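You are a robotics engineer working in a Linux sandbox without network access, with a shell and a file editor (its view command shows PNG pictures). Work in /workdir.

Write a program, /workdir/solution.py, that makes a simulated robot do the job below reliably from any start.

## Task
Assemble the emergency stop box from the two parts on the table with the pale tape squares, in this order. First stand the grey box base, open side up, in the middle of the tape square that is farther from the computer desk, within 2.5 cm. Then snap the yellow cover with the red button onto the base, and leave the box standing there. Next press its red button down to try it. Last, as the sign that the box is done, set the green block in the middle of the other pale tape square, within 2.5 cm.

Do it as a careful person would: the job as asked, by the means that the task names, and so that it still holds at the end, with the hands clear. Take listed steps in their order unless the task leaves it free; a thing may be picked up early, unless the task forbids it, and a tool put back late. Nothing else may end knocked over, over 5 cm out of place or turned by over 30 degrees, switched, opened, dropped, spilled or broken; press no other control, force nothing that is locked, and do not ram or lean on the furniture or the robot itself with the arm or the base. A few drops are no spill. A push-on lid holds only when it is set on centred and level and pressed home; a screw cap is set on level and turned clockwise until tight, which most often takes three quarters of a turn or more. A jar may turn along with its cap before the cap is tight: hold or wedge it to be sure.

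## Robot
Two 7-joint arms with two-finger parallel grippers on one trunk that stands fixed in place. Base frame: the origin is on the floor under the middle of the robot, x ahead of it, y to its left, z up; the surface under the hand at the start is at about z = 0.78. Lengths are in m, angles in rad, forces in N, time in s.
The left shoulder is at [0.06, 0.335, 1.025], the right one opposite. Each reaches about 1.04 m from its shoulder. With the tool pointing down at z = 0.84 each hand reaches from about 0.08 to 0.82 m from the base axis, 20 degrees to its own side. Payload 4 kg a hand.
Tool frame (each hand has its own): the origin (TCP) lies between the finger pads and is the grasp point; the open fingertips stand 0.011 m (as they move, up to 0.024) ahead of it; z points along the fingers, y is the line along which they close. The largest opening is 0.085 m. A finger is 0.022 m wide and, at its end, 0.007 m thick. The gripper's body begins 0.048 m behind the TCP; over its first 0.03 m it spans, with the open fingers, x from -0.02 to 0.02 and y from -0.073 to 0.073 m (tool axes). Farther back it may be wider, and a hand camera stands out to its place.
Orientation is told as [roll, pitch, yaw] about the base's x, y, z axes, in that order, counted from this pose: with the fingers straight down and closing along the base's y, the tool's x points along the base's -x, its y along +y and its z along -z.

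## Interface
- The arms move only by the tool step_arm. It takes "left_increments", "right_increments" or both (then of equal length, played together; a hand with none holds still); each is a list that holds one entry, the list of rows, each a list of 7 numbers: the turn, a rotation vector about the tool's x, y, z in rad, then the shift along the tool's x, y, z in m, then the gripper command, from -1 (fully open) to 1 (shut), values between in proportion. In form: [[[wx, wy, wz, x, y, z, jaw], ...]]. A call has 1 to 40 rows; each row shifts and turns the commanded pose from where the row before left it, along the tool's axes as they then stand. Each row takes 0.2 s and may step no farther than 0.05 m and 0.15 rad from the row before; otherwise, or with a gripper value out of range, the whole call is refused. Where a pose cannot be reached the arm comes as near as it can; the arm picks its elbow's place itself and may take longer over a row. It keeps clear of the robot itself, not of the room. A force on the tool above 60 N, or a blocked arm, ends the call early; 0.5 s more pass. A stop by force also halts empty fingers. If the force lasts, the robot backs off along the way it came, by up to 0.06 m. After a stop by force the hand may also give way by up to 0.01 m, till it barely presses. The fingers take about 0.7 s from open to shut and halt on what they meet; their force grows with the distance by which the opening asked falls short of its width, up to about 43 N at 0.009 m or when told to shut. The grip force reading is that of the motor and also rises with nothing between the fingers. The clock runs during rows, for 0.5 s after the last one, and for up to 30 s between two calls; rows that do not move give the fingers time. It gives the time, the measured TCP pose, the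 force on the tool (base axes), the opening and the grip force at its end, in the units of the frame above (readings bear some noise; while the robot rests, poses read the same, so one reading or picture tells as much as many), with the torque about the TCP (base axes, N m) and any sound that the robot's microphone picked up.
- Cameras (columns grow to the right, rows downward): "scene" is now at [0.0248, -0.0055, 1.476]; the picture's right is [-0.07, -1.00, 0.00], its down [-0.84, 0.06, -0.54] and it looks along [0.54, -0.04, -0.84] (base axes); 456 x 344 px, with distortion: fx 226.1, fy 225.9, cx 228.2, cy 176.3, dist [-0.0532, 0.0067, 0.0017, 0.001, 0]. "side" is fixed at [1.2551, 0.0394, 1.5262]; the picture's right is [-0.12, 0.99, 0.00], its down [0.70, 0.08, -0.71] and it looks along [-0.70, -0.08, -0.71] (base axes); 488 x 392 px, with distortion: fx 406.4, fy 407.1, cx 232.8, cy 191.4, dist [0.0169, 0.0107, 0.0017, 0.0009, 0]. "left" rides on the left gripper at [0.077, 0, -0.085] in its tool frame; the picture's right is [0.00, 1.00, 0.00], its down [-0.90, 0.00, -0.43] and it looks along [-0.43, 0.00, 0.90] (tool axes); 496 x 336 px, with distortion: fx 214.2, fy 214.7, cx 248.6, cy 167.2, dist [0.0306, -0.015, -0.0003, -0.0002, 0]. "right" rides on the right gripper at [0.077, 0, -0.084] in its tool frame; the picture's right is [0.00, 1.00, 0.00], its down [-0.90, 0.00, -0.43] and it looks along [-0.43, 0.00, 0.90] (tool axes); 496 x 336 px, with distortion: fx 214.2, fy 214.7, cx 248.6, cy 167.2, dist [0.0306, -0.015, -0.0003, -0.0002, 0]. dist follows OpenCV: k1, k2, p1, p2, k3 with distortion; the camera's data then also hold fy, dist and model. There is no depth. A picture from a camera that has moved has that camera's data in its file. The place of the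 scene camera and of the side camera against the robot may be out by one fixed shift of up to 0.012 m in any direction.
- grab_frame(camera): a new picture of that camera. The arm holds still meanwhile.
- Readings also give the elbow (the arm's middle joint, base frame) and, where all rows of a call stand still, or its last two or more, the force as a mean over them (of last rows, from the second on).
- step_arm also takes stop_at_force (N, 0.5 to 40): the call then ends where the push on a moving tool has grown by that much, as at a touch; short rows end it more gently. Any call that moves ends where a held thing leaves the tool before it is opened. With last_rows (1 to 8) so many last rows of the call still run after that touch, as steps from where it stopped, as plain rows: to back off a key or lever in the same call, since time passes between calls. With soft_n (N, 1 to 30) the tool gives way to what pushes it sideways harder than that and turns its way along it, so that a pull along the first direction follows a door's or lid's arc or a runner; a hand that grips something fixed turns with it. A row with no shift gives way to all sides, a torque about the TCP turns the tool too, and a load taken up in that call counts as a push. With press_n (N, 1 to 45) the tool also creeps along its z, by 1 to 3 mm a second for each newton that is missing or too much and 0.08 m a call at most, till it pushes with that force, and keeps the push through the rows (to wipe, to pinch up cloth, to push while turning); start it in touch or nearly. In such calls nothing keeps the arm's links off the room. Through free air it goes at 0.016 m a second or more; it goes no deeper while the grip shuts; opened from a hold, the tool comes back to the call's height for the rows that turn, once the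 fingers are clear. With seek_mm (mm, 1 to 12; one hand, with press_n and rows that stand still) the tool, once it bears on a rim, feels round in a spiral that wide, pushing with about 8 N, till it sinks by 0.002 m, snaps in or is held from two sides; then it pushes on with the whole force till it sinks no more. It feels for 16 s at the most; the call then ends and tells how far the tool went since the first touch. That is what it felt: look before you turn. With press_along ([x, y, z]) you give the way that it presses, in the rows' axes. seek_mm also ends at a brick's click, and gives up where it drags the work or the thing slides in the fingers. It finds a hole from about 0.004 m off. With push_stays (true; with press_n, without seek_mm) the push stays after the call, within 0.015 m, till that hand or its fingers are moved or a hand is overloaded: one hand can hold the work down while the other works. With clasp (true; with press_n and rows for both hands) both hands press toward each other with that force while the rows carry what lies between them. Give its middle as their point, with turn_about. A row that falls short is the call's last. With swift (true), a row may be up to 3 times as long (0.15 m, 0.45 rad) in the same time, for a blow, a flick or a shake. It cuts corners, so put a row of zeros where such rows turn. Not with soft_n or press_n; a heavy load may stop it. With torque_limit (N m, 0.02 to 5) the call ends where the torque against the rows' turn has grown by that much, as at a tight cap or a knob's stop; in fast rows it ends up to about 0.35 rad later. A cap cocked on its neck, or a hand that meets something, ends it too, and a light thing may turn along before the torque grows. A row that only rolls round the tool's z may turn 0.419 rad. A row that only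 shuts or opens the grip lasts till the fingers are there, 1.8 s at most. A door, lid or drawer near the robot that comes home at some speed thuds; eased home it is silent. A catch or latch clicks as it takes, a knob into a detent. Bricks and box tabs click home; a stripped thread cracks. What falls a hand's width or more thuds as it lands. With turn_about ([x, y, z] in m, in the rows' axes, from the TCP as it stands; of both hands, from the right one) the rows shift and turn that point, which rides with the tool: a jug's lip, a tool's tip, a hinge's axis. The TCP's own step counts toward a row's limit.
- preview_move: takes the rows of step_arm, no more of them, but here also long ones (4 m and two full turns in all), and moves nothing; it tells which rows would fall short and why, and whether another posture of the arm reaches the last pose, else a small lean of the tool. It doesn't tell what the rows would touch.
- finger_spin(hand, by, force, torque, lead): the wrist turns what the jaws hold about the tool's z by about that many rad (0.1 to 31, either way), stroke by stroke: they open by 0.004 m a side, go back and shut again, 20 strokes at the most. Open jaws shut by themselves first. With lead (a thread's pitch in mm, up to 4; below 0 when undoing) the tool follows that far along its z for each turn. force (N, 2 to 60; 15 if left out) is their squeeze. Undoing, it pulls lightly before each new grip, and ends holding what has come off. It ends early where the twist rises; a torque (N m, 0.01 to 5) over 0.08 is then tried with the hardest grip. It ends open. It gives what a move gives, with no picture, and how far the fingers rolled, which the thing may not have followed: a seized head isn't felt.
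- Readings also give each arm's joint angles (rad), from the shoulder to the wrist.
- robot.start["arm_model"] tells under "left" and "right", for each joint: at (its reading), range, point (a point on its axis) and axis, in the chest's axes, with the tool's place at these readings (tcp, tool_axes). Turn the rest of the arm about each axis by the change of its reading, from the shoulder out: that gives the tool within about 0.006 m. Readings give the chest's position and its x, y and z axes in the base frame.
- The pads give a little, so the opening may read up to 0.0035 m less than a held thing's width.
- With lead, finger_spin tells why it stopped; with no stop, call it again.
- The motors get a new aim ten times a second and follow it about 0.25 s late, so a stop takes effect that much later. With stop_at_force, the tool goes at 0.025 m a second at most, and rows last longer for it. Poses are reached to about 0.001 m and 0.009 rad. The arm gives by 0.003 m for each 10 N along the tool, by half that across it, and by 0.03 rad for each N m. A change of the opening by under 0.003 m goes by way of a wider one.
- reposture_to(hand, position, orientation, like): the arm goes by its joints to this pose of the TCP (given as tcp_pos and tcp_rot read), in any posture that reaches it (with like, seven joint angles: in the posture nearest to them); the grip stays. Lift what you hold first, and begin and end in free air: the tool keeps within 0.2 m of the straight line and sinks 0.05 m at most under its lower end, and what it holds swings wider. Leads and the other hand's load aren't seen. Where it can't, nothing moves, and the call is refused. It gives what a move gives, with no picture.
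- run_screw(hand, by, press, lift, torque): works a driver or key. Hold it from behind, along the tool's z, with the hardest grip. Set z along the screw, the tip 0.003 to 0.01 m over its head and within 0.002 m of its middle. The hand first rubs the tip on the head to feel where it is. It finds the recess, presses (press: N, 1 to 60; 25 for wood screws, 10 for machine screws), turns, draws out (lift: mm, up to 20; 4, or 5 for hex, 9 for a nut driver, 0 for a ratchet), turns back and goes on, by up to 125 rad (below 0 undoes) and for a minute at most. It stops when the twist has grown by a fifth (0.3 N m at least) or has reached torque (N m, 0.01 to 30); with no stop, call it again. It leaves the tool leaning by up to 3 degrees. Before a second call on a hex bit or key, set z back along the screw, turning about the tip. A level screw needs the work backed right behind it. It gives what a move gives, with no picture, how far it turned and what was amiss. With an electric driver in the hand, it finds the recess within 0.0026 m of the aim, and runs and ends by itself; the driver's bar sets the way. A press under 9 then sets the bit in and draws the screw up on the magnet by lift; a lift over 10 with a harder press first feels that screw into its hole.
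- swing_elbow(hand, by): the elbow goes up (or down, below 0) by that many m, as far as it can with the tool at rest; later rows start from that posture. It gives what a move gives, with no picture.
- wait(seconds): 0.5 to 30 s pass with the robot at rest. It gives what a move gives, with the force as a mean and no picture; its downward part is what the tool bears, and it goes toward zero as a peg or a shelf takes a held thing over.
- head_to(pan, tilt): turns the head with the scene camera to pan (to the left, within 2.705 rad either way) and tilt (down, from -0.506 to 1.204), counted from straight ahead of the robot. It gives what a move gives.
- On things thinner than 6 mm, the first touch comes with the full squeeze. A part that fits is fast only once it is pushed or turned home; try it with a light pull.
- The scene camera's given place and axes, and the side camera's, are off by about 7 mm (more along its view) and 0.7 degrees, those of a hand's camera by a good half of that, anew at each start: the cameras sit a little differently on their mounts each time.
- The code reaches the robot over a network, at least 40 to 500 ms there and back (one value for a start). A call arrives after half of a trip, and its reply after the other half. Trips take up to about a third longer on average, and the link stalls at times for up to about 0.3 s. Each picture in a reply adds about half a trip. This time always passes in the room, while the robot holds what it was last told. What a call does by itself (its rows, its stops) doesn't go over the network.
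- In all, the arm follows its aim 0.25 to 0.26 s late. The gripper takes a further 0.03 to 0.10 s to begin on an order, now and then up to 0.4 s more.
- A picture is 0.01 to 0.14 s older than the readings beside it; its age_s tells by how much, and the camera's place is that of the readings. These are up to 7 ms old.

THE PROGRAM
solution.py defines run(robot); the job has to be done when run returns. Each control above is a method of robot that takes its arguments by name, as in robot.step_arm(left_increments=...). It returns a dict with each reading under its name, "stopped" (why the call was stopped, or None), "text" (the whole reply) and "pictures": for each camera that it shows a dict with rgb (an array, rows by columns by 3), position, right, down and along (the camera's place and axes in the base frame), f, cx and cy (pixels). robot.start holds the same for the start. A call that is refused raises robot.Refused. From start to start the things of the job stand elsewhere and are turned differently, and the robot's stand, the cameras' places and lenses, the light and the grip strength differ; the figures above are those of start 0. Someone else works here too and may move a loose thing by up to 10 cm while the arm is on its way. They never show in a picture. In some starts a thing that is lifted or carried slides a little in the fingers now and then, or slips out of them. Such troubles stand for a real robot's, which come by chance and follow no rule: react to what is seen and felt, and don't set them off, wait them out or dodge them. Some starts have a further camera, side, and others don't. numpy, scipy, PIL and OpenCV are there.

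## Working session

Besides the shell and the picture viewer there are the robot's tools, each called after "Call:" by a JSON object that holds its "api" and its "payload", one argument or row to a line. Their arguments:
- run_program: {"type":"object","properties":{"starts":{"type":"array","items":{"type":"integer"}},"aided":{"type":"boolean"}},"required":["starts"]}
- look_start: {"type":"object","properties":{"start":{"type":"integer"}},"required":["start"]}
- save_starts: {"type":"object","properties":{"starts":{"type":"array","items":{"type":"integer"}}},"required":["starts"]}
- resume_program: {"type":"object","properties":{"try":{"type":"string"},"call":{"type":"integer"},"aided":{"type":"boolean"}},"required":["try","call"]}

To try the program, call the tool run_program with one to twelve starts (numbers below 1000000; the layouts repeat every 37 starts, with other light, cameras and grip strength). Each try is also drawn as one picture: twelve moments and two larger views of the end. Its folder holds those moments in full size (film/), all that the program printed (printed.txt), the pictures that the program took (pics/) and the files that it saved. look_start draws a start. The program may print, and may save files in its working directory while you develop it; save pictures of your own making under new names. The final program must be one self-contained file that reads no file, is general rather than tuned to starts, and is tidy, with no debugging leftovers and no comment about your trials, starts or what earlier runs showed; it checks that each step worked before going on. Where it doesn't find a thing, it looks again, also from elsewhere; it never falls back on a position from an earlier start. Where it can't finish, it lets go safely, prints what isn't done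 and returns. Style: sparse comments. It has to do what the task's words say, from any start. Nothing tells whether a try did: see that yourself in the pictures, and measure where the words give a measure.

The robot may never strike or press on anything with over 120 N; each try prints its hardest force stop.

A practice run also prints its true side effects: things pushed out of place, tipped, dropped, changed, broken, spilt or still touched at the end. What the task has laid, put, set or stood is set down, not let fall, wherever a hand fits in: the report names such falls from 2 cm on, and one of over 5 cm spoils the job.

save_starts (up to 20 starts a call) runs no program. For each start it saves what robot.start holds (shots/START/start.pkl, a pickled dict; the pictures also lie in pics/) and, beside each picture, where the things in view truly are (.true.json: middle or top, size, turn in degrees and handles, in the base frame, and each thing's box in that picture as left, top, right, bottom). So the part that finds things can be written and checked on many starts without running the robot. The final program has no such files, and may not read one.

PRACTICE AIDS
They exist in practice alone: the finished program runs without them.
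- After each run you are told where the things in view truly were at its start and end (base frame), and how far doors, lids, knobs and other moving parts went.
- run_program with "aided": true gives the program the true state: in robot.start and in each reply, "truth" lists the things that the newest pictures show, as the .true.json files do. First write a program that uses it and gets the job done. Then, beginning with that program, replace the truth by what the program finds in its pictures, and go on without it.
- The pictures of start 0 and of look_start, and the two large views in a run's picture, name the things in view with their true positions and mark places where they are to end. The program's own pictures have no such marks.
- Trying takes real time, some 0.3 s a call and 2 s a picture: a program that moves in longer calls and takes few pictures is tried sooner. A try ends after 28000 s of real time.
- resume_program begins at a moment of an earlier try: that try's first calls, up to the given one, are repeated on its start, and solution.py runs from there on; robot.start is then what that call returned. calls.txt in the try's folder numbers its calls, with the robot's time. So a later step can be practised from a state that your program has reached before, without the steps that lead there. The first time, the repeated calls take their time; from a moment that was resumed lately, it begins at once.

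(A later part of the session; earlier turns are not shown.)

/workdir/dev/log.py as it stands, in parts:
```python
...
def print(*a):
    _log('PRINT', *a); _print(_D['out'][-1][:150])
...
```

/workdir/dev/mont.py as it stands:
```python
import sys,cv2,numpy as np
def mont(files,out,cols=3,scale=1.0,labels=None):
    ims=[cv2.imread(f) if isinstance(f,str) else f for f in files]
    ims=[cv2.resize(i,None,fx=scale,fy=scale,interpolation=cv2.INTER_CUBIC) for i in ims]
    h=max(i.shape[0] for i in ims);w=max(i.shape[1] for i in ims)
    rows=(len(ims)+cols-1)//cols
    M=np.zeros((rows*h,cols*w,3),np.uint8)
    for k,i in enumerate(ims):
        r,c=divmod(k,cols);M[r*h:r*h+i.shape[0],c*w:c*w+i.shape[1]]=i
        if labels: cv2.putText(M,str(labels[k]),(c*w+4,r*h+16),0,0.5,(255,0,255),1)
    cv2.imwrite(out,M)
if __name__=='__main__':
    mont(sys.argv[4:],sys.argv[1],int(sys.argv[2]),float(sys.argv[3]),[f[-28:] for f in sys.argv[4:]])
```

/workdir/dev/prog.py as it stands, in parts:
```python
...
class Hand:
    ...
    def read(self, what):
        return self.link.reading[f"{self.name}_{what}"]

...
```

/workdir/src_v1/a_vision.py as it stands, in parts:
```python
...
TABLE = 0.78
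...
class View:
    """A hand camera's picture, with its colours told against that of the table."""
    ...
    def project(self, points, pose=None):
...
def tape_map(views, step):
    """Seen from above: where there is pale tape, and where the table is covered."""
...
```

Call:
{"api": "run_program", "payload": {
  "starts": [0,3,6,7,8,9,10,13,17,48,25,20],
  "aided": true
}}

```text
start 0: the program ran to its end; ended at 271 s after 171 calls; force stops 0; side effects: none; picture: runs/014_start0/film.png
truly, at the start (base frame, m): switch box base middle [0.518, -0.04, 0.802], turned -148.0 degrees; near tape square top [0.731, -0.213, 0.78], turned 0.0 degrees; red stop button middle [0.57, -0.27, 0.845], slid to 0.0 (shut 0.0, open 0.004); green wooden block middle [0.899, 0.188, 0.797], turned -136.0 degrees; far tape square top [0.568, 0.095, 0.78], turned 0.0 degrees; contact actuator middle [0.518, -0.04, 0.808], slid to -0.0 (shut 0.0, open 0.004); switch box cover middle [0.57, -0.27, 0.803], turned 0.0 degrees
truly, at the end (base frame, m): switch box base middle [0.736, -0.212, 0.802], turned -115.0 degrees; near tape square top [0.731, -0.213, 0.78], turned 0.0 degrees; red stop button middle [0.724, -0.212, 0.865], slid to 0.0 (shut 0.0, open 0.004); green wooden block middle [0.899, 0.188, 0.797], turned -136.0 degrees; far tape square top [0.568, 0.095, 0.78], turned 0.0 degrees; orange wooden block middle [0.527, -0.606, 0.802], turned -7.0 degrees; white wooden block middle [0.591, -0.604, 0.802], turned 5.0 degrees; yellow wooden block middle [0.525, -0.676, 0.802], turned 4.0 degrees; block tray middle [0.605, -0.64, 0.793], turned 0.0 degrees; yellow wooden block middle [0.76, -0.515, 0.797], turned 22.0 degrees; switch box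 cover middle [0.725, -0.211, 0.823], turned -117.0 degrees; contact actuator middle [0.736, -0.212, 0.808], slid to -0.0 (shut 0.0, open 0.004)
truly, parts that move: red stop button slides from 0 (shut) to 4 (open) mm: 0 at the start, 0 to 0 on the way, 0 at the end; contact actuator slides from 0 (shut) to 4 (open) mm: -0 at the start, -0 to -0 on the way, -0 at the end
layout 0 ('cover', 0, 0, 0.04)
 119.0 PRINT Trying again: the left hand falls short of its place
 161.9 PRINT Trying again: the cover is not held as it should be
 179.9 PRINT Trying again: the fingers met something on their way to the cover
 191.9 PRINT Trying again: the fingers met something on their way to the cover
 204.0 PRINT Trying again: the fingers met something on their way to the cover
 216.8 PRINT Trying again: the fingers met something on their way to the cover
 228.7 PRINT Trying again: the fingers met something on their way to the cover
 240.6 PRINT Trying again: the fingers met something on their way to the cover
 252.5 PRINT Trying again: the fingers met something on their way to the cover
 264.8 PRINT Trying again: the fingers met something on their way to the cover
 270.7 PRINT Not done: snap the cover onto the base; press the red button; leave the box in its square; set the green block in its square

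start 3: the program ran to its end; ended at 251 s after 144 calls; force stops 0; side effects: none; picture: runs/014_start3/film.png
truly, at the start (base frame, m): switch box base middle [0.802, 0.268, 0.802], turned 13.0 degrees; near tape square top [0.831, -0.113, 0.78], turned 0.0 degrees; red stop button middle [0.67, -0.17, 0.845], slid to 0.0 (shut 0.0, open 0.004); green wooden block middle [0.958, 0.238, 0.797], turned -60.0 degrees; far tape square top [0.668, 0.195, 0.78], turned 0.0 degrees; switch box cover middle [0.67, -0.17, 0.803], turned 0.0 degrees; contact actuator middle [0.802, 0.268, 0.808], slid to -0.0 (shut 0.0, open 0.004)
truly, at the end (base frame, m): switch box base middle [0.829, -0.11, 0.802], turned 75.0 degrees; near tape square top [0.831, -0.113, 0.78], turned 0.0 degrees; red stop button middle [0.829, -0.11, 0.859], slid to 0.0044 (shut 0.0, open 0.004); green wooden block middle [0.669, 0.198, 0.797], turned -102.0 degrees; far tape square top [0.668, 0.195, 0.78], turned 0.0 degrees; orange wooden block middle [0.627, -0.506, 0.802], turned -7.0 degrees; yellow wooden block middle [0.625, -0.576, 0.802], turned 4.0 degrees; white wooden block middle [0.691, -0.504, 0.802], turned 5.0 degrees; block tray middle [0.705, -0.54, 0.793], turned 0.0 degrees
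truly, parts that move: red stop button slides from 0 (shut) to 4 (open) mm: 0 at the start, 0 to 4.5 on the way, 4.4 at the end; contact actuator slides from 0 (shut) to 4 (open) mm: -0 at the start, -0 to 3.5 on the way, 3.4 at the end
layout 3 ('cover', 0, 0, 0.014)
 250.9 PRINT The job is done.

start 6: the program ran to its end; ended at 312 s after 213 calls; force stops 0; side effects: none; picture: runs/014_start6/film.png
truly, at the start (base frame, m): switch box base middle [0.722, 0.126, 0.802], turned -141.0 degrees; near tape square top [0.831, -0.113, 0.78], turned 0.0 degrees; red stop button middle [0.67, -0.17, 0.845], slid to 0.0 (shut 0.0, open 0.004); green wooden block middle [0.768, 0.015, 0.797], turned -128.0 degrees; far tape square top [0.668, 0.195, 0.78], turned 0.0 degrees; switch box cover middle [0.67, -0.17, 0.803], turned 0.0 degrees; contact actuator middle [0.722, 0.126, 0.808], slid to -0.0 (shut 0.0, open 0.004)
truly, at the end (base frame, m): switch box base middle [0.648, 0.02, 0.802], turned -95.0 degrees; near tape square top [0.831, -0.113, 0.78], turned 0.0 degrees; red stop button middle [0.597, 0.005, 0.854], slid to 0.0045 (shut 0.0, open 0.004); green wooden block middle [0.768, 0.017, 0.797], turned -128.0 degrees; far tape square top [0.668, 0.195, 0.78], turned 0.0 degrees; orange wooden block middle [0.627, -0.506, 0.802], turned -7.0 degrees; yellow wooden block middle [0.625, -0.576, 0.802], turned 4.0 degrees; white wooden block middle [0.691, -0.504, 0.802], turned 5.0 degrees; block tray middle [0.705, -0.54, 0.793], turned 0.0 degrees
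truly, parts that move: red stop button slides from 0 (shut) to 4 (open) mm: 0 at the start, 0 to 4.5 on the way, 4.5 at the end; contact actuator slides from 0 (shut) to 4 (open) mm: -0 at the start, -0 to -0 on the way, -0 at the end
layout 6 ('cover', 0.008, 0, 0.04)
 146.3 PRINT Trying again: the cover is not held as it should be
 162.6 PRINT Trying again: the fingers met something on their way to the cover
 173.0 PRINT Trying again: the fingers met something on their way to the cover
 184.6 PRINT Trying again: the fingers met something on their way to the cover
 197.4 PRINT Trying again: the fingers met something on their way to the cover
 215.2 PRINT Trying again: the fingers did not close on the cover
 231.3 PRINT Trying again: the fingers did not close on the cover
 245.3 PRINT Trying again: the right hand falls short of its place
 279.3 PRINT Trying again: the right hand falls short of its place
 305.6 PRINT Trying again: the cover is not between the fingers
 311.5 PRINT Not done: snap the cover onto the base; press the red button; leave the box in its square; set the green block in its square

start 7: the program ran to its end; ended at 1061 s after 291 calls; force stops 0; side effects: none; picture: runs/014_start7/film.png
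truly, at the start (base frame, m): switch box base middle [0.617, 0.162, 0.802], turned -122.0 degrees; near tape square top [0.781, -0.063, 0.78], turned 0.0 degrees; red stop button middle [0.62, -0.12, 0.845], slid to 0.0 (shut 0.0, open 0.004); green wooden block middle [0.876, 0.338, 0.797], turned 26.0 degrees; far tape square top [0.618, 0.245, 0.78], turned 0.0 degrees; switch box cover middle [0.62, -0.12, 0.803], turned 0.0 degrees; contact actuator middle [0.617, 0.162, 0.808], slid to -0.0 (shut 0.0, open 0.004); orange wooden block middle [0.577, -0.456, 0.802], turned -7.0 degrees; white wooden block middle [0.641, -0.454, 0.802], turned 5.0 degrees; yellow wooden block middle [0.575, -0.526, 0.802], turned 4.0 degrees; block tray middle [0.655, -0.49, 0.793], turned 0.0 degrees; yellow wooden block middle [0.81, -0.365, 0.797], turned 22.0 degrees
truly, at the end (base frame, m): switch box base middle [0.617, 0.162, 0.802], turned -122.0 degrees; near tape square top [0.781, -0.063, 0.78], turned 0.0 degrees; red stop button middle [0.62, -0.12, 0.845], slid to 0.0 (shut 0.0, open 0.004); green wooden block middle [0.876, 0.338, 0.797], turned 26.0 degrees; far tape square top [0.618, 0.245, 0.78], turned 0.0 degrees; orange wooden block middle [0.577, -0.456, 0.802], turned -7.0 degrees; yellow wooden block middle [0.575, -0.526, 0.802], turned 4.0 degrees; white wooden block middle [0.641, -0.454, 0.802], turned 5.0 degrees; block tray middle [0.655, -0.49, 0.793], turned 0.0 degrees; contact actuator middle [0.617, 0.162, 0.808], slid to -0.0 (shut 0.0, open 0.004); blue wooden block middle [0.815, -0.535, 0.797], turned 40.0 degrees; yellow wooden block middle [0.81, -0.365, 0.797], turned 22.0 degrees
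truly, parts that move: red stop button slides from 0 (shut) to 4 (open) mm: 0 at the start, 0 to 0 on the way, 0 at the end; contact actuator slides from 0 (shut) to 4 (open) mm: -0 at the start, -0 to -0 on the way, -0 at the end; pendant enabling bar slides from 0 (shut) to 2 (open) mm: -0 at the start, -0 to -0 on the way, -0 at the end; pendant speed key slides from 0 (shut) to 2 (open) mm: -0 at the start, -0 to -0 on the way, -0 at the end
layout 7 ('cover', 0.025, 0, 0.038)
  82.8 PRINT Trying again: not found: tape squares
 167.2 PRINT Trying again: not found: tape squares
 264.7 PRINT Trying again: not found: tape squares
 376.1 PRINT Trying again: not found: tape squares
 487.1 PRINT Trying again: not found: tape squares
 604.1 PRINT Trying again: not found: tape squares
 718.1 PRINT Trying again: not found: tape squares
 837.0 PRINT Trying again: not found: tape squares
 948.6 PRINT Trying again: not found: tape squares
1061.1 PRINT Trying again: not found: tape squares
1061.1 PRINT Not done: find the parts and the tape squares; stand the base in its square; snap the cover onto the base; press the red button; leave th

start 8: the program ran to its end; ended at 492 s after 290 calls; force stops 0; side effects: none; picture: runs/014_start8/film.png
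truly, at the start (base frame, m): switch box base middle [0.73, 0.063, 0.802], turned 163.0 degrees; near tape square top [0.781, -0.163, 0.78], turned 0.0 degrees; red stop button middle [0.62, -0.22, 0.845], slid to 0.0 (shut 0.0, open 0.004); green wooden block middle [0.851, 0.221, 0.797], turned -17.0 degrees; far tape square top [0.618, 0.145, 0.78], turned 0.0 degrees; switch box cover middle [0.62, -0.22, 0.803], turned 0.0 degrees; orange wooden block middle [0.577, -0.556, 0.802], turned -7.0 degrees; white wooden block middle [0.641, -0.554, 0.802], turned 5.0 degrees
truly, at the end (base frame, m): switch box base middle [0.78, -0.149, 0.802], turned 91.0 degrees; near tape square top [0.781, -0.163, 0.78], turned 0.0 degrees; red stop button middle [0.78, -0.149, 0.859], slid to 0.0044 (shut 0.0, open 0.004); green wooden block middle [0.851, 0.221, 0.797], turned -17.0 degrees; far tape square top [0.618, 0.145, 0.78], turned 0.0 degrees; orange wooden block middle [0.577, -0.556, 0.802], turned -7.0 degrees; white wooden block middle [0.641, -0.554, 0.802], turned 5.0 degrees; yellow wooden block middle [0.575, -0.626, 0.802], turned 4.0 degrees; block tray middle [0.655, -0.59, 0.793], turned 0.0 degrees; yellow wooden block middle [0.81, -0.465, 0.797], turned 22.0 degrees
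truly, parts that move: red stop button slides from 0 (shut) to 4 (open) mm: 0 at the start, 0 to 4.5 on the way, 4.4 at the end; contact actuator slides from 0 (shut) to 4 (open) mm: -0 at the start, -0 to 3.5 on the way, 3.4 at the end; pendant enabling bar slides from 0 (shut) to 2 (open) mm: -0 at the start, -0 to -0 on the way, -0 at the end; pendant speed key slides from 0 (shut) to 2 (open) mm: -0 at the start, -0 to -0 on the way, -0 at the end; pendant home key slides from 0 (shut) to 2 (open) mm: -0 at the start, -0 to -0 on the way, -0 at the end
layout 8 ('cover', -0.05, 0, 0.035)
  90.2 PRINT Trying again: the fingers met something on their way to the base
 162.3 PRINT Trying again: the cover is not held as it should be
 183.9 PRINT Trying again: the fingers did not close on the cover
 197.2 PRINT Trying again: the fingers met something on their way to the cover
 214.9 PRINT Trying again: the fingers did not close on the cover
 309.7 PRINT Trying again: the button did not click
 329.3 PRINT Trying again: the button did not click
 349.5 PRINT Trying again: the button did not click
 368.9 PRINT Trying again: the button did not click
 388.5 PRINT Trying again: the button did not click
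 407.6 PRINT Trying again: the button did not click
 429.2 PRINT Trying again: the button did not click
 448.8 PRINT Trying again: the button did not click
 468.2 PRINT Trying again: the button did not click
 488.6 PRINT Trying again: the button did not click
 492.4 PRINT Not done: press the red button; leave the box in its square; set the green block in its square

start 9: the program ran to its end; ended at 334 s after 168 calls; force stops 0; side effects: none; picture: runs/014_start9/film.png
truly, at the start (base frame, m): switch box base middle [0.875, -0.115, 0.802], turned -47.0 degrees; near tape square top [0.781, -0.063, 0.78], turned 0.0 degrees; red stop button middle [0.62, -0.12, 0.845], slid to 0.0 (shut 0.0, open 0.004); green wooden block middle [0.725, 0.189, 0.797], turned 164.0 degrees; far tape square top [0.618, 0.245, 0.78], turned 0.0 degrees; switch box cover middle [0.62, -0.12, 0.803], turned 0.0 degrees; orange wooden block middle [0.577, -0.456, 0.802], turned -7.0 degrees; white wooden block middle [0.641, -0.454, 0.802], turned 5.0 degrees
truly, at the end (base frame, m): switch box base middle [0.779, -0.059, 0.802], turned -105.0 degrees; near tape square top [0.781, -0.063, 0.78], turned 0.0 degrees; red stop button middle [0.779, -0.059, 0.859], slid to 0.0044 (shut 0.0, open 0.004); green wooden block middle [0.62, 0.248, 0.797], turned -150.0 degrees; far tape square top [0.618, 0.245, 0.78], turned 0.0 degrees; orange wooden block middle [0.577, -0.456, 0.802], turned -7.0 degrees; yellow wooden block middle [0.575, -0.526, 0.802], turned 4.0 degrees; white wooden block middle [0.641, -0.454, 0.802], turned 5.0 degrees; block tray middle [0.655, -0.49, 0.793], turned 0.0 degrees; blue wooden block middle [0.815, -0.535,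 0.797], turned 40.0 degrees; yellow wooden block middle [0.81, -0.365, 0.797], turned 22.0 degrees
truly, parts that move: red stop button slides from 0 (shut) to 4 (open) mm: 0 at the start, 0 to 4.5 on the way, 4.4 at the end; contact actuator slides from 0 (shut) to 4 (open) mm: -0 at the start, -0 to 3.5 on the way, 3.4 at the end; pendant enabling bar slides from 0 (shut) to 2 (open) mm: -0 at the start, -0 to -0 on the way, -0 at the end
layout 9 ('cover', 0.07, 0, 0.032)
 173.8 PRINT Trying again: the cover is not held as it should be
 205.5 PRINT Trying again: the cover is not between the fingers
 334.2 PRINT The job is done.

start 10: the program ran to its end; ended at 249 s after 151 calls; force stops 0; side effects: none; picture: runs/014_start10/film.png
truly, at the start (base frame, m): switch box base middle [0.727, 0.186, 0.802], turned 107.0 degrees; near tape square top [0.831, -0.063, 0.78], turned 0.0 degrees; red stop button middle [0.67, -0.12, 0.845], slid to 0.0 (shut 0.0, open 0.004); green wooden block middle [0.706, 0.335, 0.797], turned -75.0 degrees; far tape square top [0.668, 0.245, 0.78], turned 0.0 degrees; switch box cover middle [0.67, -0.12, 0.803], turned 0.0 degrees; contact actuator middle [0.727, 0.186, 0.808], slid to -0.0 (shut 0.0, open 0.004)
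truly, at the end (base frame, m): switch box base middle [0.83, -0.061, 0.802], turned 113.0 degrees; near tape square top [0.831, -0.063, 0.78], turned 0.0 degrees; red stop button middle [0.83, -0.061, 0.86], slid to 0.0044 (shut 0.0, open 0.004); green wooden block middle [0.67, 0.245, 0.797], turned -60.0 degrees; far tape square top [0.668, 0.245, 0.78], turned 0.0 degrees; orange wooden block middle [0.627, -0.456, 0.802], turned -7.0 degrees; yellow wooden block middle [0.625, -0.526, 0.802], turned 4.0 degrees; white wooden block middle [0.691, -0.454, 0.802], turned 5.0 degrees; block tray middle [0.705, -0.49, 0.793], turned 0.0 degrees
truly, parts that move: red stop button slides from 0 (shut) to 4 (open) mm: 0 at the start, 0 to 4.5 on the way, 4.4 at the end; contact actuator slides from 0 (shut) to 4 (open) mm: -0 at the start, -0 to 3.5 on the way, 3.4 at the end
layout 10 ('arch',)
  99.9 PRINT Trying again: stopped in row 14 (left hand): the held thing left the tool; the commanded pose is now the measured one
 249.2 PRINT The job is done.

start 13: the program ran to its end; ended at 253 s after 136 calls; force stops 0; side effects: none; picture: runs/014_start13/film.png
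truly, at the start (base frame, m): switch box base middle [0.552, 0.058, 0.802], turned 132.0 degrees; near tape square top [0.781, -0.113, 0.78], turned 0.0 degrees; red stop button middle [0.62, -0.17, 0.845], slid to 0.0 (shut 0.0, open 0.004); green wooden block middle [0.944, 0.209, 0.797], turned 43.0 degrees; far tape square top [0.618, 0.195, 0.78], turned 0.0 degrees; contact actuator middle [0.552, 0.058, 0.808], slid to -0.0 (shut 0.0, open 0.004); switch box cover middle [0.62, -0.17, 0.803], turned 0.0 degrees
truly, at the end (base frame, m): switch box base middle [0.779, -0.11, 0.802], turned 135.0 degrees; near tape square top [0.781, -0.113, 0.78], turned 0.0 degrees; red stop button middle [0.779, -0.11, 0.859], slid to 0.0044 (shut 0.0, open 0.004); green wooden block middle [0.62, 0.196, 0.797], turned -12.0 degrees; far tape square top [0.618, 0.195, 0.78], turned 0.0 degrees; orange wooden block middle [0.577, -0.506, 0.802], turned -7.0 degrees; yellow wooden block middle [0.575, -0.576, 0.802], turned 4.0 degrees; white wooden block middle [0.641, -0.504, 0.802], turned 5.0 degrees; block tray middle [0.655, -0.54, 0.793], turned 0.0 degrees; yellow wooden block middle [0.81, -0.415, 0.797], turned 22.0 degrees
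truly, parts that move: red stop button slides from 0 (shut) to 4 (open) mm: 0 at the start, 0 to 4.5 on the way, 4.4 at the end; contact actuator slides from 0 (shut) to 4 (open) mm: -0 at the start, -0 to 3.5 on the way, 3.4 at the end; pendant enabling bar slides from 0 (shut) to 2 (open) mm: -0 at the start, -0 to -0 on the way, -0 at the end
layout 13 ('arch',)
 253.0 PRINT The job is done.

start 17: the program ran to its end; ended at 274 s after 165 calls; force stops 0; side effects: none; picture: runs/014_start17/film.png
truly, at the start (base frame, m): switch box base middle [0.849, 0.1, 0.802], turned -71.0 degrees; near tape square top [0.781, -0.163, 0.78], turned 0.0 degrees; red stop button middle [0.62, -0.22, 0.845], slid to 0.0 (shut 0.0, open 0.004); green wooden block middle [0.758, 0.006, 0.797], turned -43.0 degrees; far tape square top [0.618, 0.145, 0.78], turned 0.0 degrees; switch box cover middle [0.62, -0.22, 0.803], turned 0.0 degrees; blue wooden block middle [0.917, 0.238, 0.937], turned -1.0 degrees; contact actuator middle [0.849, 0.1, 0.808], slid to -0.0 (shut 0.0, open 0.004); orange wooden block middle [0.577, -0.556, 0.802], turned -7.0 degrees; red wooden block middle [0.917, 0.238, 0.902], turned -6.0 degrees; white wooden block middle [0.641, -0.554, 0.802], turned 5.0 degrees; red wooden block middle [0.916, 0.238, 0.867], turned -8.0 degrees
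truly, at the end (base frame, m): switch box base middle [0.78, -0.159, 0.802], turned -112.0 degrees; near tape square top [0.781, -0.163, 0.78], turned 0.0 degrees; red stop button middle [0.78, -0.159, 0.859], slid to 0.0045 (shut 0.0, open 0.004); green wooden block middle [0.619, 0.147, 0.797], turned 15.0 degrees; far tape square top [0.618, 0.145, 0.78], turned 0.0 degrees; orange wooden block middle [0.577, -0.556, 0.802], turned -7.0 degrees; white wooden block middle [0.641, -0.554, 0.802], turned 5.0 degrees; yellow wooden block middle [0.575, -0.626, 0.802], turned 4.0 degrees; block tray middle [0.655, -0.59, 0.793], turned 0.0 degrees; yellow wooden block middle [0.81, -0.465, 0.797], turned 22.0 degrees
truly, parts that move: red stop button slides from 0 (shut) to 4 (open) mm: 0 at the start, 0 to 4.5 on the way, 4.5 at the end; contact actuator slides from 0 (shut) to 4 (open) mm: -0 at the start, -0 to 3.5 on the way, 3.4 at the end; pendant enabling bar slides from 0 (shut) to 2 (open) mm: -0 at the start, -0 to -0 on the way, -0 at the end
layout 17 ('button',)
 274.1 PRINT The job is done.

start 48: the program ran to its end; ended at 235 s after 146 calls; force stops 0; side effects: none; picture: runs/014_start48/film.png
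truly, at the start (base frame, m): switch box base middle [0.819, 0.254, 0.802], turned -81.0 degrees; near tape square top [0.831, -0.063, 0.78], turned 0.0 degrees; red stop button middle [0.67, -0.12, 0.845], slid to 0.0 (shut 0.0, open 0.004); green wooden block middle [0.592, 0.173, 0.797], turned 17.0 degrees; far tape square top [0.668, 0.245, 0.78], turned 0.0 degrees; switch box cover middle [0.67, -0.12, 0.803], turned 0.0 degrees
truly, at the end (base frame, m): switch box base middle [0.827, -0.057, 0.802], turned -99.0 degrees; near tape square top [0.831, -0.063, 0.78], turned 0.0 degrees; red stop button middle [0.827, -0.057, 0.859], slid to 0.0044 (shut 0.0, open 0.004); green wooden block middle [0.666, 0.244, 0.797], turned 30.0 degrees; far tape square top [0.668, 0.245, 0.78], turned 0.0 degrees; orange wooden block middle [0.627, -0.456, 0.802], turned -7.0 degrees; yellow wooden block middle [0.625, -0.526, 0.802], turned 4.0 degrees; white wooden block middle [0.691, -0.454, 0.802], turned 5.0 degrees; block tray middle [0.705, -0.49, 0.793], turned 0.0 degrees
truly, parts that move: red stop button slides from 0 (shut) to 4 (open) mm: 0 at the start, 0 to 4.5 on the way, 4.4 at the end; contact actuator slides from 0 (shut) to 4 (open) mm: -0 at the start, -0 to 3.5 on the way, 3.4 at the end; pendant enabling bar slides from 0 (shut) to 2 (open) mm: -0 at the start, -0 to -0 on the way, -0 at the end
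layout 11 ('drop', 'green block')
 234.7 PRINT The job is done.

start 25: the program ran to its end; ended at 287 s after 159 calls; force stops 0; side effects: none; picture: runs/014_start25/film.png
truly, at the start (base frame, m): switch box base middle [0.601, 0.312, 0.802], turned -133.0 degrees; near tape square top [0.781, -0.063, 0.78], turned 0.0 degrees; red stop button middle [0.62, -0.12, 0.845], slid to 0.0 (shut 0.0, open 0.004); green wooden block middle [0.794, 0.256, 0.797], turned -74.0 degrees; far tape square top [0.618, 0.245, 0.78], turned 0.0 degrees; contact actuator middle [0.601, 0.312, 0.808], slid to -0.0 (shut 0.0, open 0.004); switch box cover middle [0.62, -0.12, 0.803], turned 0.0 degrees
truly, at the end (base frame, m): switch box base middle [0.778, -0.058, 0.802], turned -127.0 degrees; near tape square top [0.781, -0.063, 0.78], turned 0.0 degrees; red stop button middle [0.778, -0.058, 0.859], slid to 0.0045 (shut 0.0, open 0.004); green wooden block middle [0.618, 0.245, 0.797], turned -60.0 degrees; far tape square top [0.618, 0.245, 0.78], turned 0.0 degrees; orange wooden block middle [0.577, -0.456, 0.802], turned -7.0 degrees; yellow wooden block middle [0.575, -0.526, 0.802], turned 4.0 degrees; white wooden block middle [0.641, -0.454, 0.802], turned 5.0 degrees; block tray middle [0.655, -0.49, 0.793], turned 0.0 degrees; yellow wooden block middle [0.81, -0.365, 0.797], turned 22.0 degrees; blue wooden block middle [0.815, -0.535, 0.797], turned 40.0 degrees
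truly, parts that move: red stop button slides from 0 (shut) to 4 (open) mm: 0 at the start, 0 to 4.5 on the way, 4.5 at the end; contact actuator slides from 0 (shut) to 4 (open) mm: -0 at the start, -0 to -0 on the way, -0 at the end; pendant enabling bar slides from 0 (shut) to 2 (open) mm: -0 at the start, -0 to -0 on the way, -0 at the end
layout 25 ('drop', 'cover')
 156.4 PRINT Trying again: the cover has slid in the fingers
 286.4 PRINT The job is done.

start 20: the program ran to its end; ended at 358 s after 187 calls; force stops 0; side effects: none; picture: runs/014_start20/film.png
truly, at the start (base frame, m): switch box base middle [0.692, 0.119, 0.802], turned 40.0 degrees; near tape square top [0.831, -0.163, 0.78], turned 0.0 degrees; red stop button middle [0.67, -0.22, 0.845], slid to 0.0 (shut 0.0, open 0.004); green wooden block middle [0.848, 0.067, 0.797], turned 105.0 degrees; far tape square top [0.668, 0.145, 0.78], turned 0.0 degrees; switch box cover middle [0.67, -0.22, 0.803], turned 0.0 degrees; contact actuator middle [0.692, 0.119, 0.808], slid to -0.0 (shut 0.0, open 0.004)
truly, at the end (base frame, m): switch box base middle [0.828, -0.162, 0.802], turned 119.0 degrees; near tape square top [0.831, -0.163, 0.78], turned 0.0 degrees; red stop button middle [0.828, -0.162, 0.859], slid to 0.0045 (shut 0.0, open 0.004); green wooden block middle [0.669, 0.147, 0.797], turned 105.0 degrees; far tape square top [0.668, 0.145, 0.78], turned 0.0 degrees; orange wooden block middle [0.627, -0.556, 0.802], turned -7.0 degrees; yellow wooden block middle [0.625, -0.626, 0.802], turned 4.0 degrees; white wooden block middle [0.691, -0.554, 0.802], turned 5.0 degrees; block tray middle [0.705, -0.59, 0.793], turned 0.0 degrees
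truly, parts that move: red stop button slides from 0 (shut) to 4 (open) mm: 0 at the start, 0 to 4.5 on the way, 4.5 at the end; contact actuator slides from 0 (shut) to 4 (open) mm: -0 at the start, -0 to 3.5 on the way, 3.4 at the end; pendant enabling bar slides from 0 (shut) to 2 (open) mm: -0 at the start, -0 to -0 on the way, -0 at the end
layout 20 ('box',)
 357.6 PRINT The job is done.
```

```bash
cd /workdir; python3 - <<'E'
import pickle,glob
for d in sorted(glob.glob('runs/01[34]_start*')):
    V=pickle.load(open(d+'/views.pkl','rb'));T=V[-1]['truth']
    b,c=T['switch box base'],T['switch box cover']
    print(d,b['centre'],b['yaw'],c['centre'],c['yaw'],c.get('tilt'),'diff',(c['yaw']-b['yaw'])%360,T.get('contact actuator',{}).get('centre'))
E
grep -v "park\|route" runs/014_start25/log.txt | sed 's/array//g; s/np.float64//g' | awk '$1>180 && $1<250' | cut -c1-230
```

```text
runs/013_start38 [0.731, -0.209, 0.802] -113.0 [0.731, -0.209, 0.822] 67.0 0 diff 180.0 [0.731, -0.209, 0.805]
runs/013_start39 [0.822, -0.106, 0.802] 76.0 [0.822, -0.106, 0.822] -105.0 0 diff 179.0 [0.822, -0.106, 0.805]
runs/013_start41 [0.78, -0.06, 0.802] -90.0 [0.78, -0.06, 0.822] 90.0 0 diff 180.0 [0.78, -0.06, 0.805]
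runs/013_start42 [0.828, -0.11, 0.802] -105.0 [0.828, -0.11, 0.822] -105.0 0 diff 0.0 [0.828, -0.11, 0.805]
runs/013_start44 [0.779, -0.06, 0.802] -135.0 [0.779, -0.06, 0.822] 45.0 0 diff 180.0 [0.778, -0.06, 0.808]
runs/013_start46 [0.777, -0.058, 0.802] -31.0 [0.777, -0.058, 0.822] -30.0 0 diff 1.0 [0.777, -0.058, 0.805]
runs/013_start47 [0.83, -0.059, 0.802] 106.0 [0.83, -0.059, 0.822] -75.0 0 diff 179.0 [0.83, -0.059, 0.805]
runs/013_start48 [0.827, 0.066, 0.82] -91.0 [0.67, -0.12, 0.803] 0.0 0 diff 91.0 [0.827, 0.066, 0.826]
runs/013_start49 [0.822, -0.099, 0.802] -57.0 [0.822, -0.099, 0.822] -57.0 0 diff 0.0 [0.822, -0.099, 0.805]
runs/013_start51 [0.879, -0.112, 0.802] 105.0 [0.879, -0.112, 0.822] -75.0 0 diff 180.0 [0.879, -0.112, 0.805]
runs/013_start54 [0.779, -0.16, 0.802] -112.0 [0.779, -0.16, 0.822] -113.0 0 diff 359.0 [0.779, -0.16, 0.805]
runs/013_start55 [0.828, -0.159, 0.802] 75.0 [0.828, -0.159, 0.822] -105.0 0 diff 180.0 [0.828, -0.159, 0.805]
runs/014_start0 [0.736, -0.212, 0.802] -115.0 [0.724, -0.209, 0.823] -117.0 2 diff 358.0 [0.736, -0.212, 0.808]
runs/014_start10 [0.83, -0.061, 0.802] 113.0 [0.83, -0.061, 0.822] -67.0 0 diff 180.0 [0.83, -0.061, 0.805]
runs/014_start13 [0.779, -0.11, 0.802] 135.0 [0.779, -0.11, 0.822] -45.0 0 diff 180.0 [0.779, -0.11, 0.805]
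runs/014_start17 [0.78, -0.159, 0.802] -112.0 [0.78, -0.159, 0.822] 67.0 0 diff 179.0 [0.78, -0.159, 0.805]
runs/014_start20 [0.828, -0.162, 0.802] 119.0 [0.828, -0.162, 0.822] -61.0 0 diff 180.0 [0.828, -0.162, 0.805]
runs/014_start25 [0.778, -0.058, 0.802] -127.0 [0.778, -0.058, 0.822] 53.0 0 diff 180.0 [0.779, -0.06, 0.808]
runs/014_start3 [0.829, -0.11, 0.802] 75.0 [0.829, -0.11, 0.822] -105.0 0 diff 180.0 [0.829, -0.11, 0.805]
runs/014_start48 [0.827, -0.057, 0.802] -99.0 [0.827, -0.057, 0.822] -98.0 0 diff 1.0 [0.827, -0.057, 0.805]
runs/014_start6 [0.648, 0.02, 0.802] -95.0 [0.605, 0.01, 0.818] -91.0 15 diff 4.0 [0.648, 0.02, 0.808]
runs/014_start7 [0.617, 0.162, 0.802] -122.0 [0.62, -0.12, 0.803] 0.0 0 diff 122.0 [0.617, 0.162, 0.808]
runs/014_start8 [0.779, -0.149, 0.802] 91.0 [0.779, -0.149, 0.822] -89.0 0 diff 180.0 [0.779, -0.149, 0.805]
runs/014_start9 [0.779, -0.059, 0.802] -105.0 [0.779, -0.059, 0.822] 75.0 0 diff 180.0 [0.779, -0.059, 0.805]
 180.2 preclose cover #20 0.86
 182.4 set_jaw left 0 0.0761
 187.2 fit_held cover #21 slid [ 0.3  0.4 -0.2] [-0.013 -0.005 -0.005] (([ 0.7, -0.5,  0. ]), 'tilt', 1, [0.678, -0.127, 0.821]) 0.86
 187.2 find base #21 (([-0.5,  0.5,  1.5]), 'tilt', 0, [0.779, -0.06, 0.802]) 0.85
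 187.2 fit_standing base (([ 0.2,  0.5, -0. ]), 'tilt', 0, [0.779, -0.06, 0.802]) 4
 193.6 fit_held cover #22 slid [-0.1 -0.2 -0.5] [ 0.004 -0.004  0.001] (([ 0.2, -1.2,  0. ]), 'tilt', 0, [0.779, -0.059, 0.861]) 0.84
 197.6    move left 6 False [ 0.763 -0.047  0.837 -0.643  0.504] err [-0.     0.001 -0.001  0.002 -0.006] F [0.1, -0.5, -1.8] q [0.597, 1.054, 0.358, 0.962, -0.595, 0.714, 0.52] None
 200.8    move left 12 True [ 0.764 -0.047  0.834 -0.645  0.513] err [ 0.001  0.     0.019 -0.001  0.009] F [-0.2, -0.6, 0.3] q [0.588, 1.056, 0.342, 0.969, -0.599, 0.698, 0.531] snap
 202.1 push_home True
 203.3 set_jaw left 0.085 0.085
 206.1 set_jaw left 0.085 0.085
 207.4 find box #23 (([0. , 0. , 0.9]), 'tilt', 0, [0.778, -0.058, 0.802]) 0.91
 207.4 fit_standing box (([ 0.5, -0.1,  0.3]), 'tilt', 0, [0.778, -0.058, 0.802]) 4
 211.9 set_jaw right 0.085 0.0854
 217.4 find box #24 (([ 0. ,  0. , -0.3]), 'tilt', 0, [0.778, -0.058, 0.802]) 0.94
 217.4 fit_standing box (([ 0.3, -0.5, -0.1]), 'tilt', 0, [0.778, -0.058, 0.802]) 4
 221.8 set_jaw right 0 0.0001
 229.6    move right 12 True [ 0.774 -0.058  0.905 -0.001  0.403] err [-0.     0.     0.018  0.002  0.003] F [0.2, -0.2, 1.1] q [0.443, 0.963, 0.054, 0.848, 0.131, 0.962, -0.478] click
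 233.1 set_jaw right 0.085 0.0852
 235.7 find box #25 (([ 0.5,  0. , -0.3]), 'tilt', 0, [0.778, -0.058, 0.802]) 0.94
 235.7 fit_standing box (([0.5, 0.1, 0. ]), 'tilt', 0, [0.778, -0.058, 0.802]) 4
 240.7 set_jaw left 0.085 0.085
 244.2 find_squares [0.619 0.246 0.   ]
 244.2 plan green block left [0.794 0.254 0.809 0.42  0.5  ] [0.617 0.245 0.809 0.524 0.5  ] 0.0
 247.2 set_jaw left 0.07 0.0705
```

```bash
cd /workdir; grep -v "park\|route" runs/014_start7/log.txt | sed 's/array//g; s/np.float64//g' | head -30 | cut -c1-200; python3 - <<'E'
import pickle,numpy as np,cv2,sys
sys.path.insert(0,'dev')
V=pickle.load(open(f'runs/014_start7/views.pkl','rb'))
from mont import mont
mont([np.ascontiguousarray(v['picture']['rgb'][...,::-1]) for v in V[:8]],'dev/m1.png',3)
E
```

```text
   0.0 layout 7 ('cover', 0.025, 0, 0.038)
   3.2 find_screens ((342.30232558139534), ([0.684, 0.895, 1.03 ]))
   7.8 find_screens
  43.5 find base #3 (([-1. ,  0. , -2.4]), 'tilt', 0, [0.617, 0.162, 0.802]) 0.76
  43.5 find cover #3 (([ 2. ,  1. , -3.7]), 'tilt', 0, [0.62, -0.12, 0.803]) 0.59
  43.5 find green block #3 (([3. , 7. , 2.6]), 'tilt', 0, [0.876, 0.338, 0.797]) 0.73
  43.5 find tower #3 (([3. , 2. , 7.9]), 'tilt', 0, [0.917, 0.182, 0.937]) 0.82
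  43.5 find_squares [0.616 0.25  0.   ]
  57.2    move left None False [ 0.494  0.102  1.077 -0.501  0.3  ] err [-0.006  0.002 -0.003 -0.001  0.   ] F [-0.5, 0.2, 0.1] q [0.03, 0.267, -0.585, 1.541, 0.187, 1.08, -0.136] None
  82.8 find base #7 (([0.5, 4. , 1.4]), 'tilt', 0, [0.617, 0.162, 0.802]) 0.75
  82.8 find cover #7 (([3. , 4. , 0.8]), 'tilt', 0, [0.62, -0.12, 0.803]) 0.63
  82.8 find green block #7 (([ 1. ,  3.5, -0.8]), 'tilt', 0, [0.876, 0.338, 0.797]) 0.74
  82.8 find tower #7 (([103.5, 716. ,  42.8]), 'tilt', 0, [0.815, -0.535, 0.797]) 0.81
  82.8 find_squares [0.617 0.244 0.06 ]
  82.8 PRINT Trying again: not found: tape squares
 120.2 find base #11 (([-1. ,  2. , -4.7]), 'tilt', 0, [0.617, 0.162, 0.802]) 0.74
 120.2 find cover #11 (([3. , 4. , 0.8]), 'tilt', 0, [0.62, -0.12, 0.803]) 0.64
 120.2 find green block #11 (([ 1.5,  4. , -0.8]), 'tilt', 0, [0.876, 0.338, 0.797]) 0.75
 120.2 find tower #11 (([ 1.5,  0. , -1.6]), 'tilt', 0, [0.917, 0.182, 0.937]) 0.82
 120.2 find_squares [0.615 0.249 0.   ]
 167.2 find base #15 (([ 0.5,  3.5, -1.2]), 'tilt', 0, [0.617, 0.162, 0.802]) 0.74
 167.2 find cover #15 (([ 2.5,  4.5, -1.5]), 'tilt', 0, [0.62, -0.12, 0.803]) 0.65
 167.2 find green block #15 (([ 1.5,  4. , -0.8]), 'tilt', 0, [0.876, 0.338, 0.797]) 0.76
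 167.2 find tower #15 (([103.5, 716. ,  42.8]), 'tilt', 0, [0.815, -0.535, 0.797]) 0.82
 167.2 find_squares [0.615 0.249 0.   ]
 167.2 PRINT Trying again: not found: tape squares
 209.8 find base #19 (([ 0.5,  3. , -0.7]), 'tilt', 0, [0.617, 0.162, 0.802]) 0.73
 209.8 find cover #19 (([ 3.5,  5. , -0.3]), 'tilt', 0, [0.62, -0.12, 0.803]) 0.66
 209.8 find green block #19 (([2. , 5. , 6.4]), 'tilt', 0, [0.876, 0.338, 0.797]) 0.75
 209.8 find tower #19 (([ 1.5, -1. , -3.3]), 'tilt', 0, [0.917, 0.182, 0.937]) 0.82
```

View /workdir/dev/m1.png

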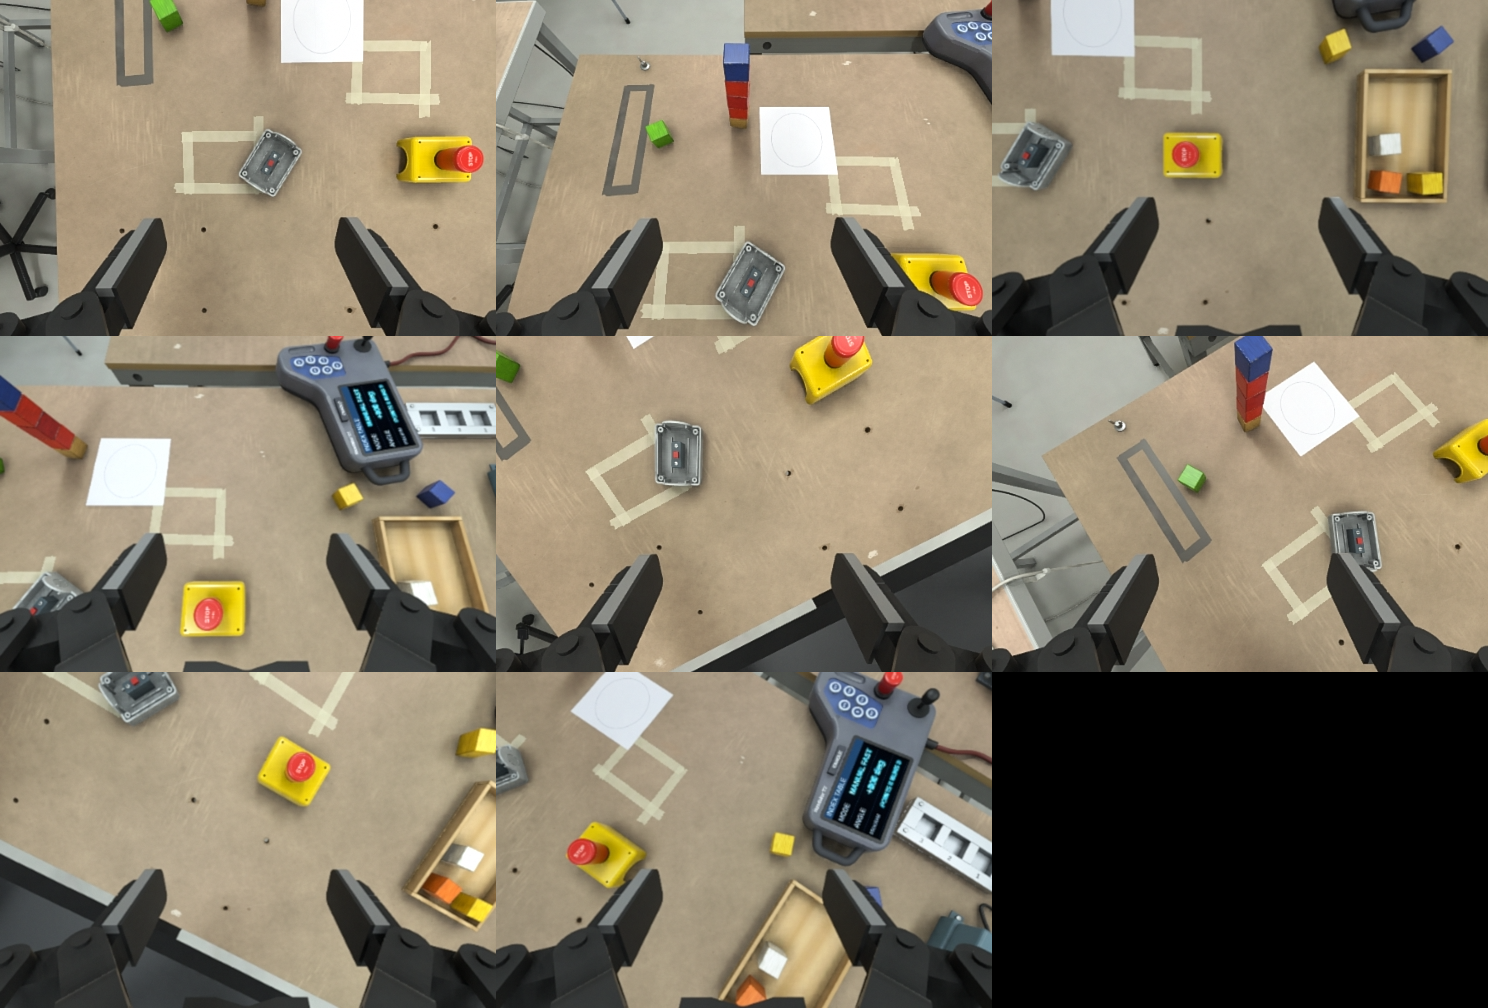

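```bash
cd /workdir; cat > dev/off.py <<'E'
import pickle,sys,glob,json,numpy as np,cv2
sys.path.insert(0,'/workdir/dev')
exec(open('/workdir/src/a_vision.py').read())
np.set_printoptions(precision=3,suppress=True,linewidth=200)
LAY=json.load(open('/workdir/dev/layouts.json'))
class H: pass
def mk(v,f=None):
    h=H();h.tool=v['tool'];h.mount=v['mount'];h.opening=v['opening'];h.calibrated=v['calibrated']
    p=v['picture']
    if f: p=dict(p,rgb=f(p['rgb']))
    return View(p,h)
def load(d): return pickle.load(open(f'/workdir/runs/{d}/views.pkl','rb'))
def runs():
    seen={}
    for d in sorted(glob.glob('/workdir/runs/*_start*/views.pkl')):
        n=d.split('/')[-2]; seen[int(n.split('start')[1])]=n
    return seen
E
python3 - <<'E'
exec(open('dev/off.py').read())
V=[mk(v) for v in load('014_start7')[:4]]
t,c=tape_map(V,0.003)
ims=[np.dstack([t,t,np.maximum(t,c*0.5)])[::-1,::-1]*255]
for v in V[:3]:
    t,c=tape_map([v],0.003); ims.append(np.dstack([t,t,np.maximum(t,c*0.5)])[::-1,::-1]*255)
from mont import mont
v=V[0]
mont([i.astype(np.uint8) for i in ims]+[np.dstack([v.bare,v.paper,v.masks['yellow']]).astype(np.uint8)*255, (np.clip(v.tint/[0.3,0.5,0.8]+0.5,0,1)*255).astype(np.uint8)],'dev/m1.png',3)
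for v in V:
    for name,p in (('tape',(0.731,-0.063)),('wood',(0.70,-0.063)),('wood',(0.78,-0.063)),('tape',(0.78,-0.113)),('tapeL',(0.57,0.25)),('woodL',(0.6,0.25)),('paper',(0.85,0.05))):
        u=v.project(np.array([*p,TABLE])).round().astype(int)
        if 0<=u[0]<496 and 0<=u[1]<336: print(name,v.rgb[u[1],u[0]],v.tint[u[1],u[0]],end=' | ')
    print()
E
```

```text
tape [227. 217. 183.] [0.07  0.093 0.315] | wood [185. 164. 135.] [-0.005 -0.004  0.042] | wood [203. 180. 151.] [-0.005  0.01   0.127] | tape [200. 177. 148.] [-0.006  0.009  0.115] | tapeL [208. 202. 170.] [0.082 0.105 0.236] | woodL [168. 150. 122.] [ 0.005 -0.005 -0.049] | paper [254. 255. 255.] [0.115 0.307 0.469] | 
tape [225. 217. 181.] [0.075 0.09  0.292] | wood [180. 161. 132.] [ 0.    -0.001  0.01 ] | wood [199. 177. 147.] [-0.004  0.005  0.098] | tape [201. 179. 148.] [-0.003  0.003  0.107] | tapeL [202. 191. 163.] [0.056 0.081 0.119] | woodL [157. 143. 114.] [ 0.016 -0.007 -0.103] | paper [249. 251. 251.] [0.119 0.311 0.434] | 
tape [161. 149. 127.] [0.011 0.029 0.064] | wood [153. 141. 119.] [-0.001  0.005 -0.006] | wood [162. 148. 127.] [-0.006  0.018  0.046] | tape [188. 186. 161.] [0.072 0.105 0.265] | tapeL [159. 153. 129.] [0.043 0.054 0.075] | woodL [144. 147. 141.] [0.103 0.233 0.005] | paper [214. 221. 227.] [0.114 0.313 0.435] | 
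tape [205. 196. 170.] [0.042 0.066 0.177] | wood [179. 164. 138.] [-0.003 -0.003  0.001] | wood [188. 171. 148.] [-0.006  0.018  0.05 ] | tape [216. 215. 186.] [0.078 0.103 0.266] | woodL [63. 67. 66.] [ 0.142  0.292 -0.857] | paper [247. 255. 255.] [0.115 0.28  0.437] | 
```

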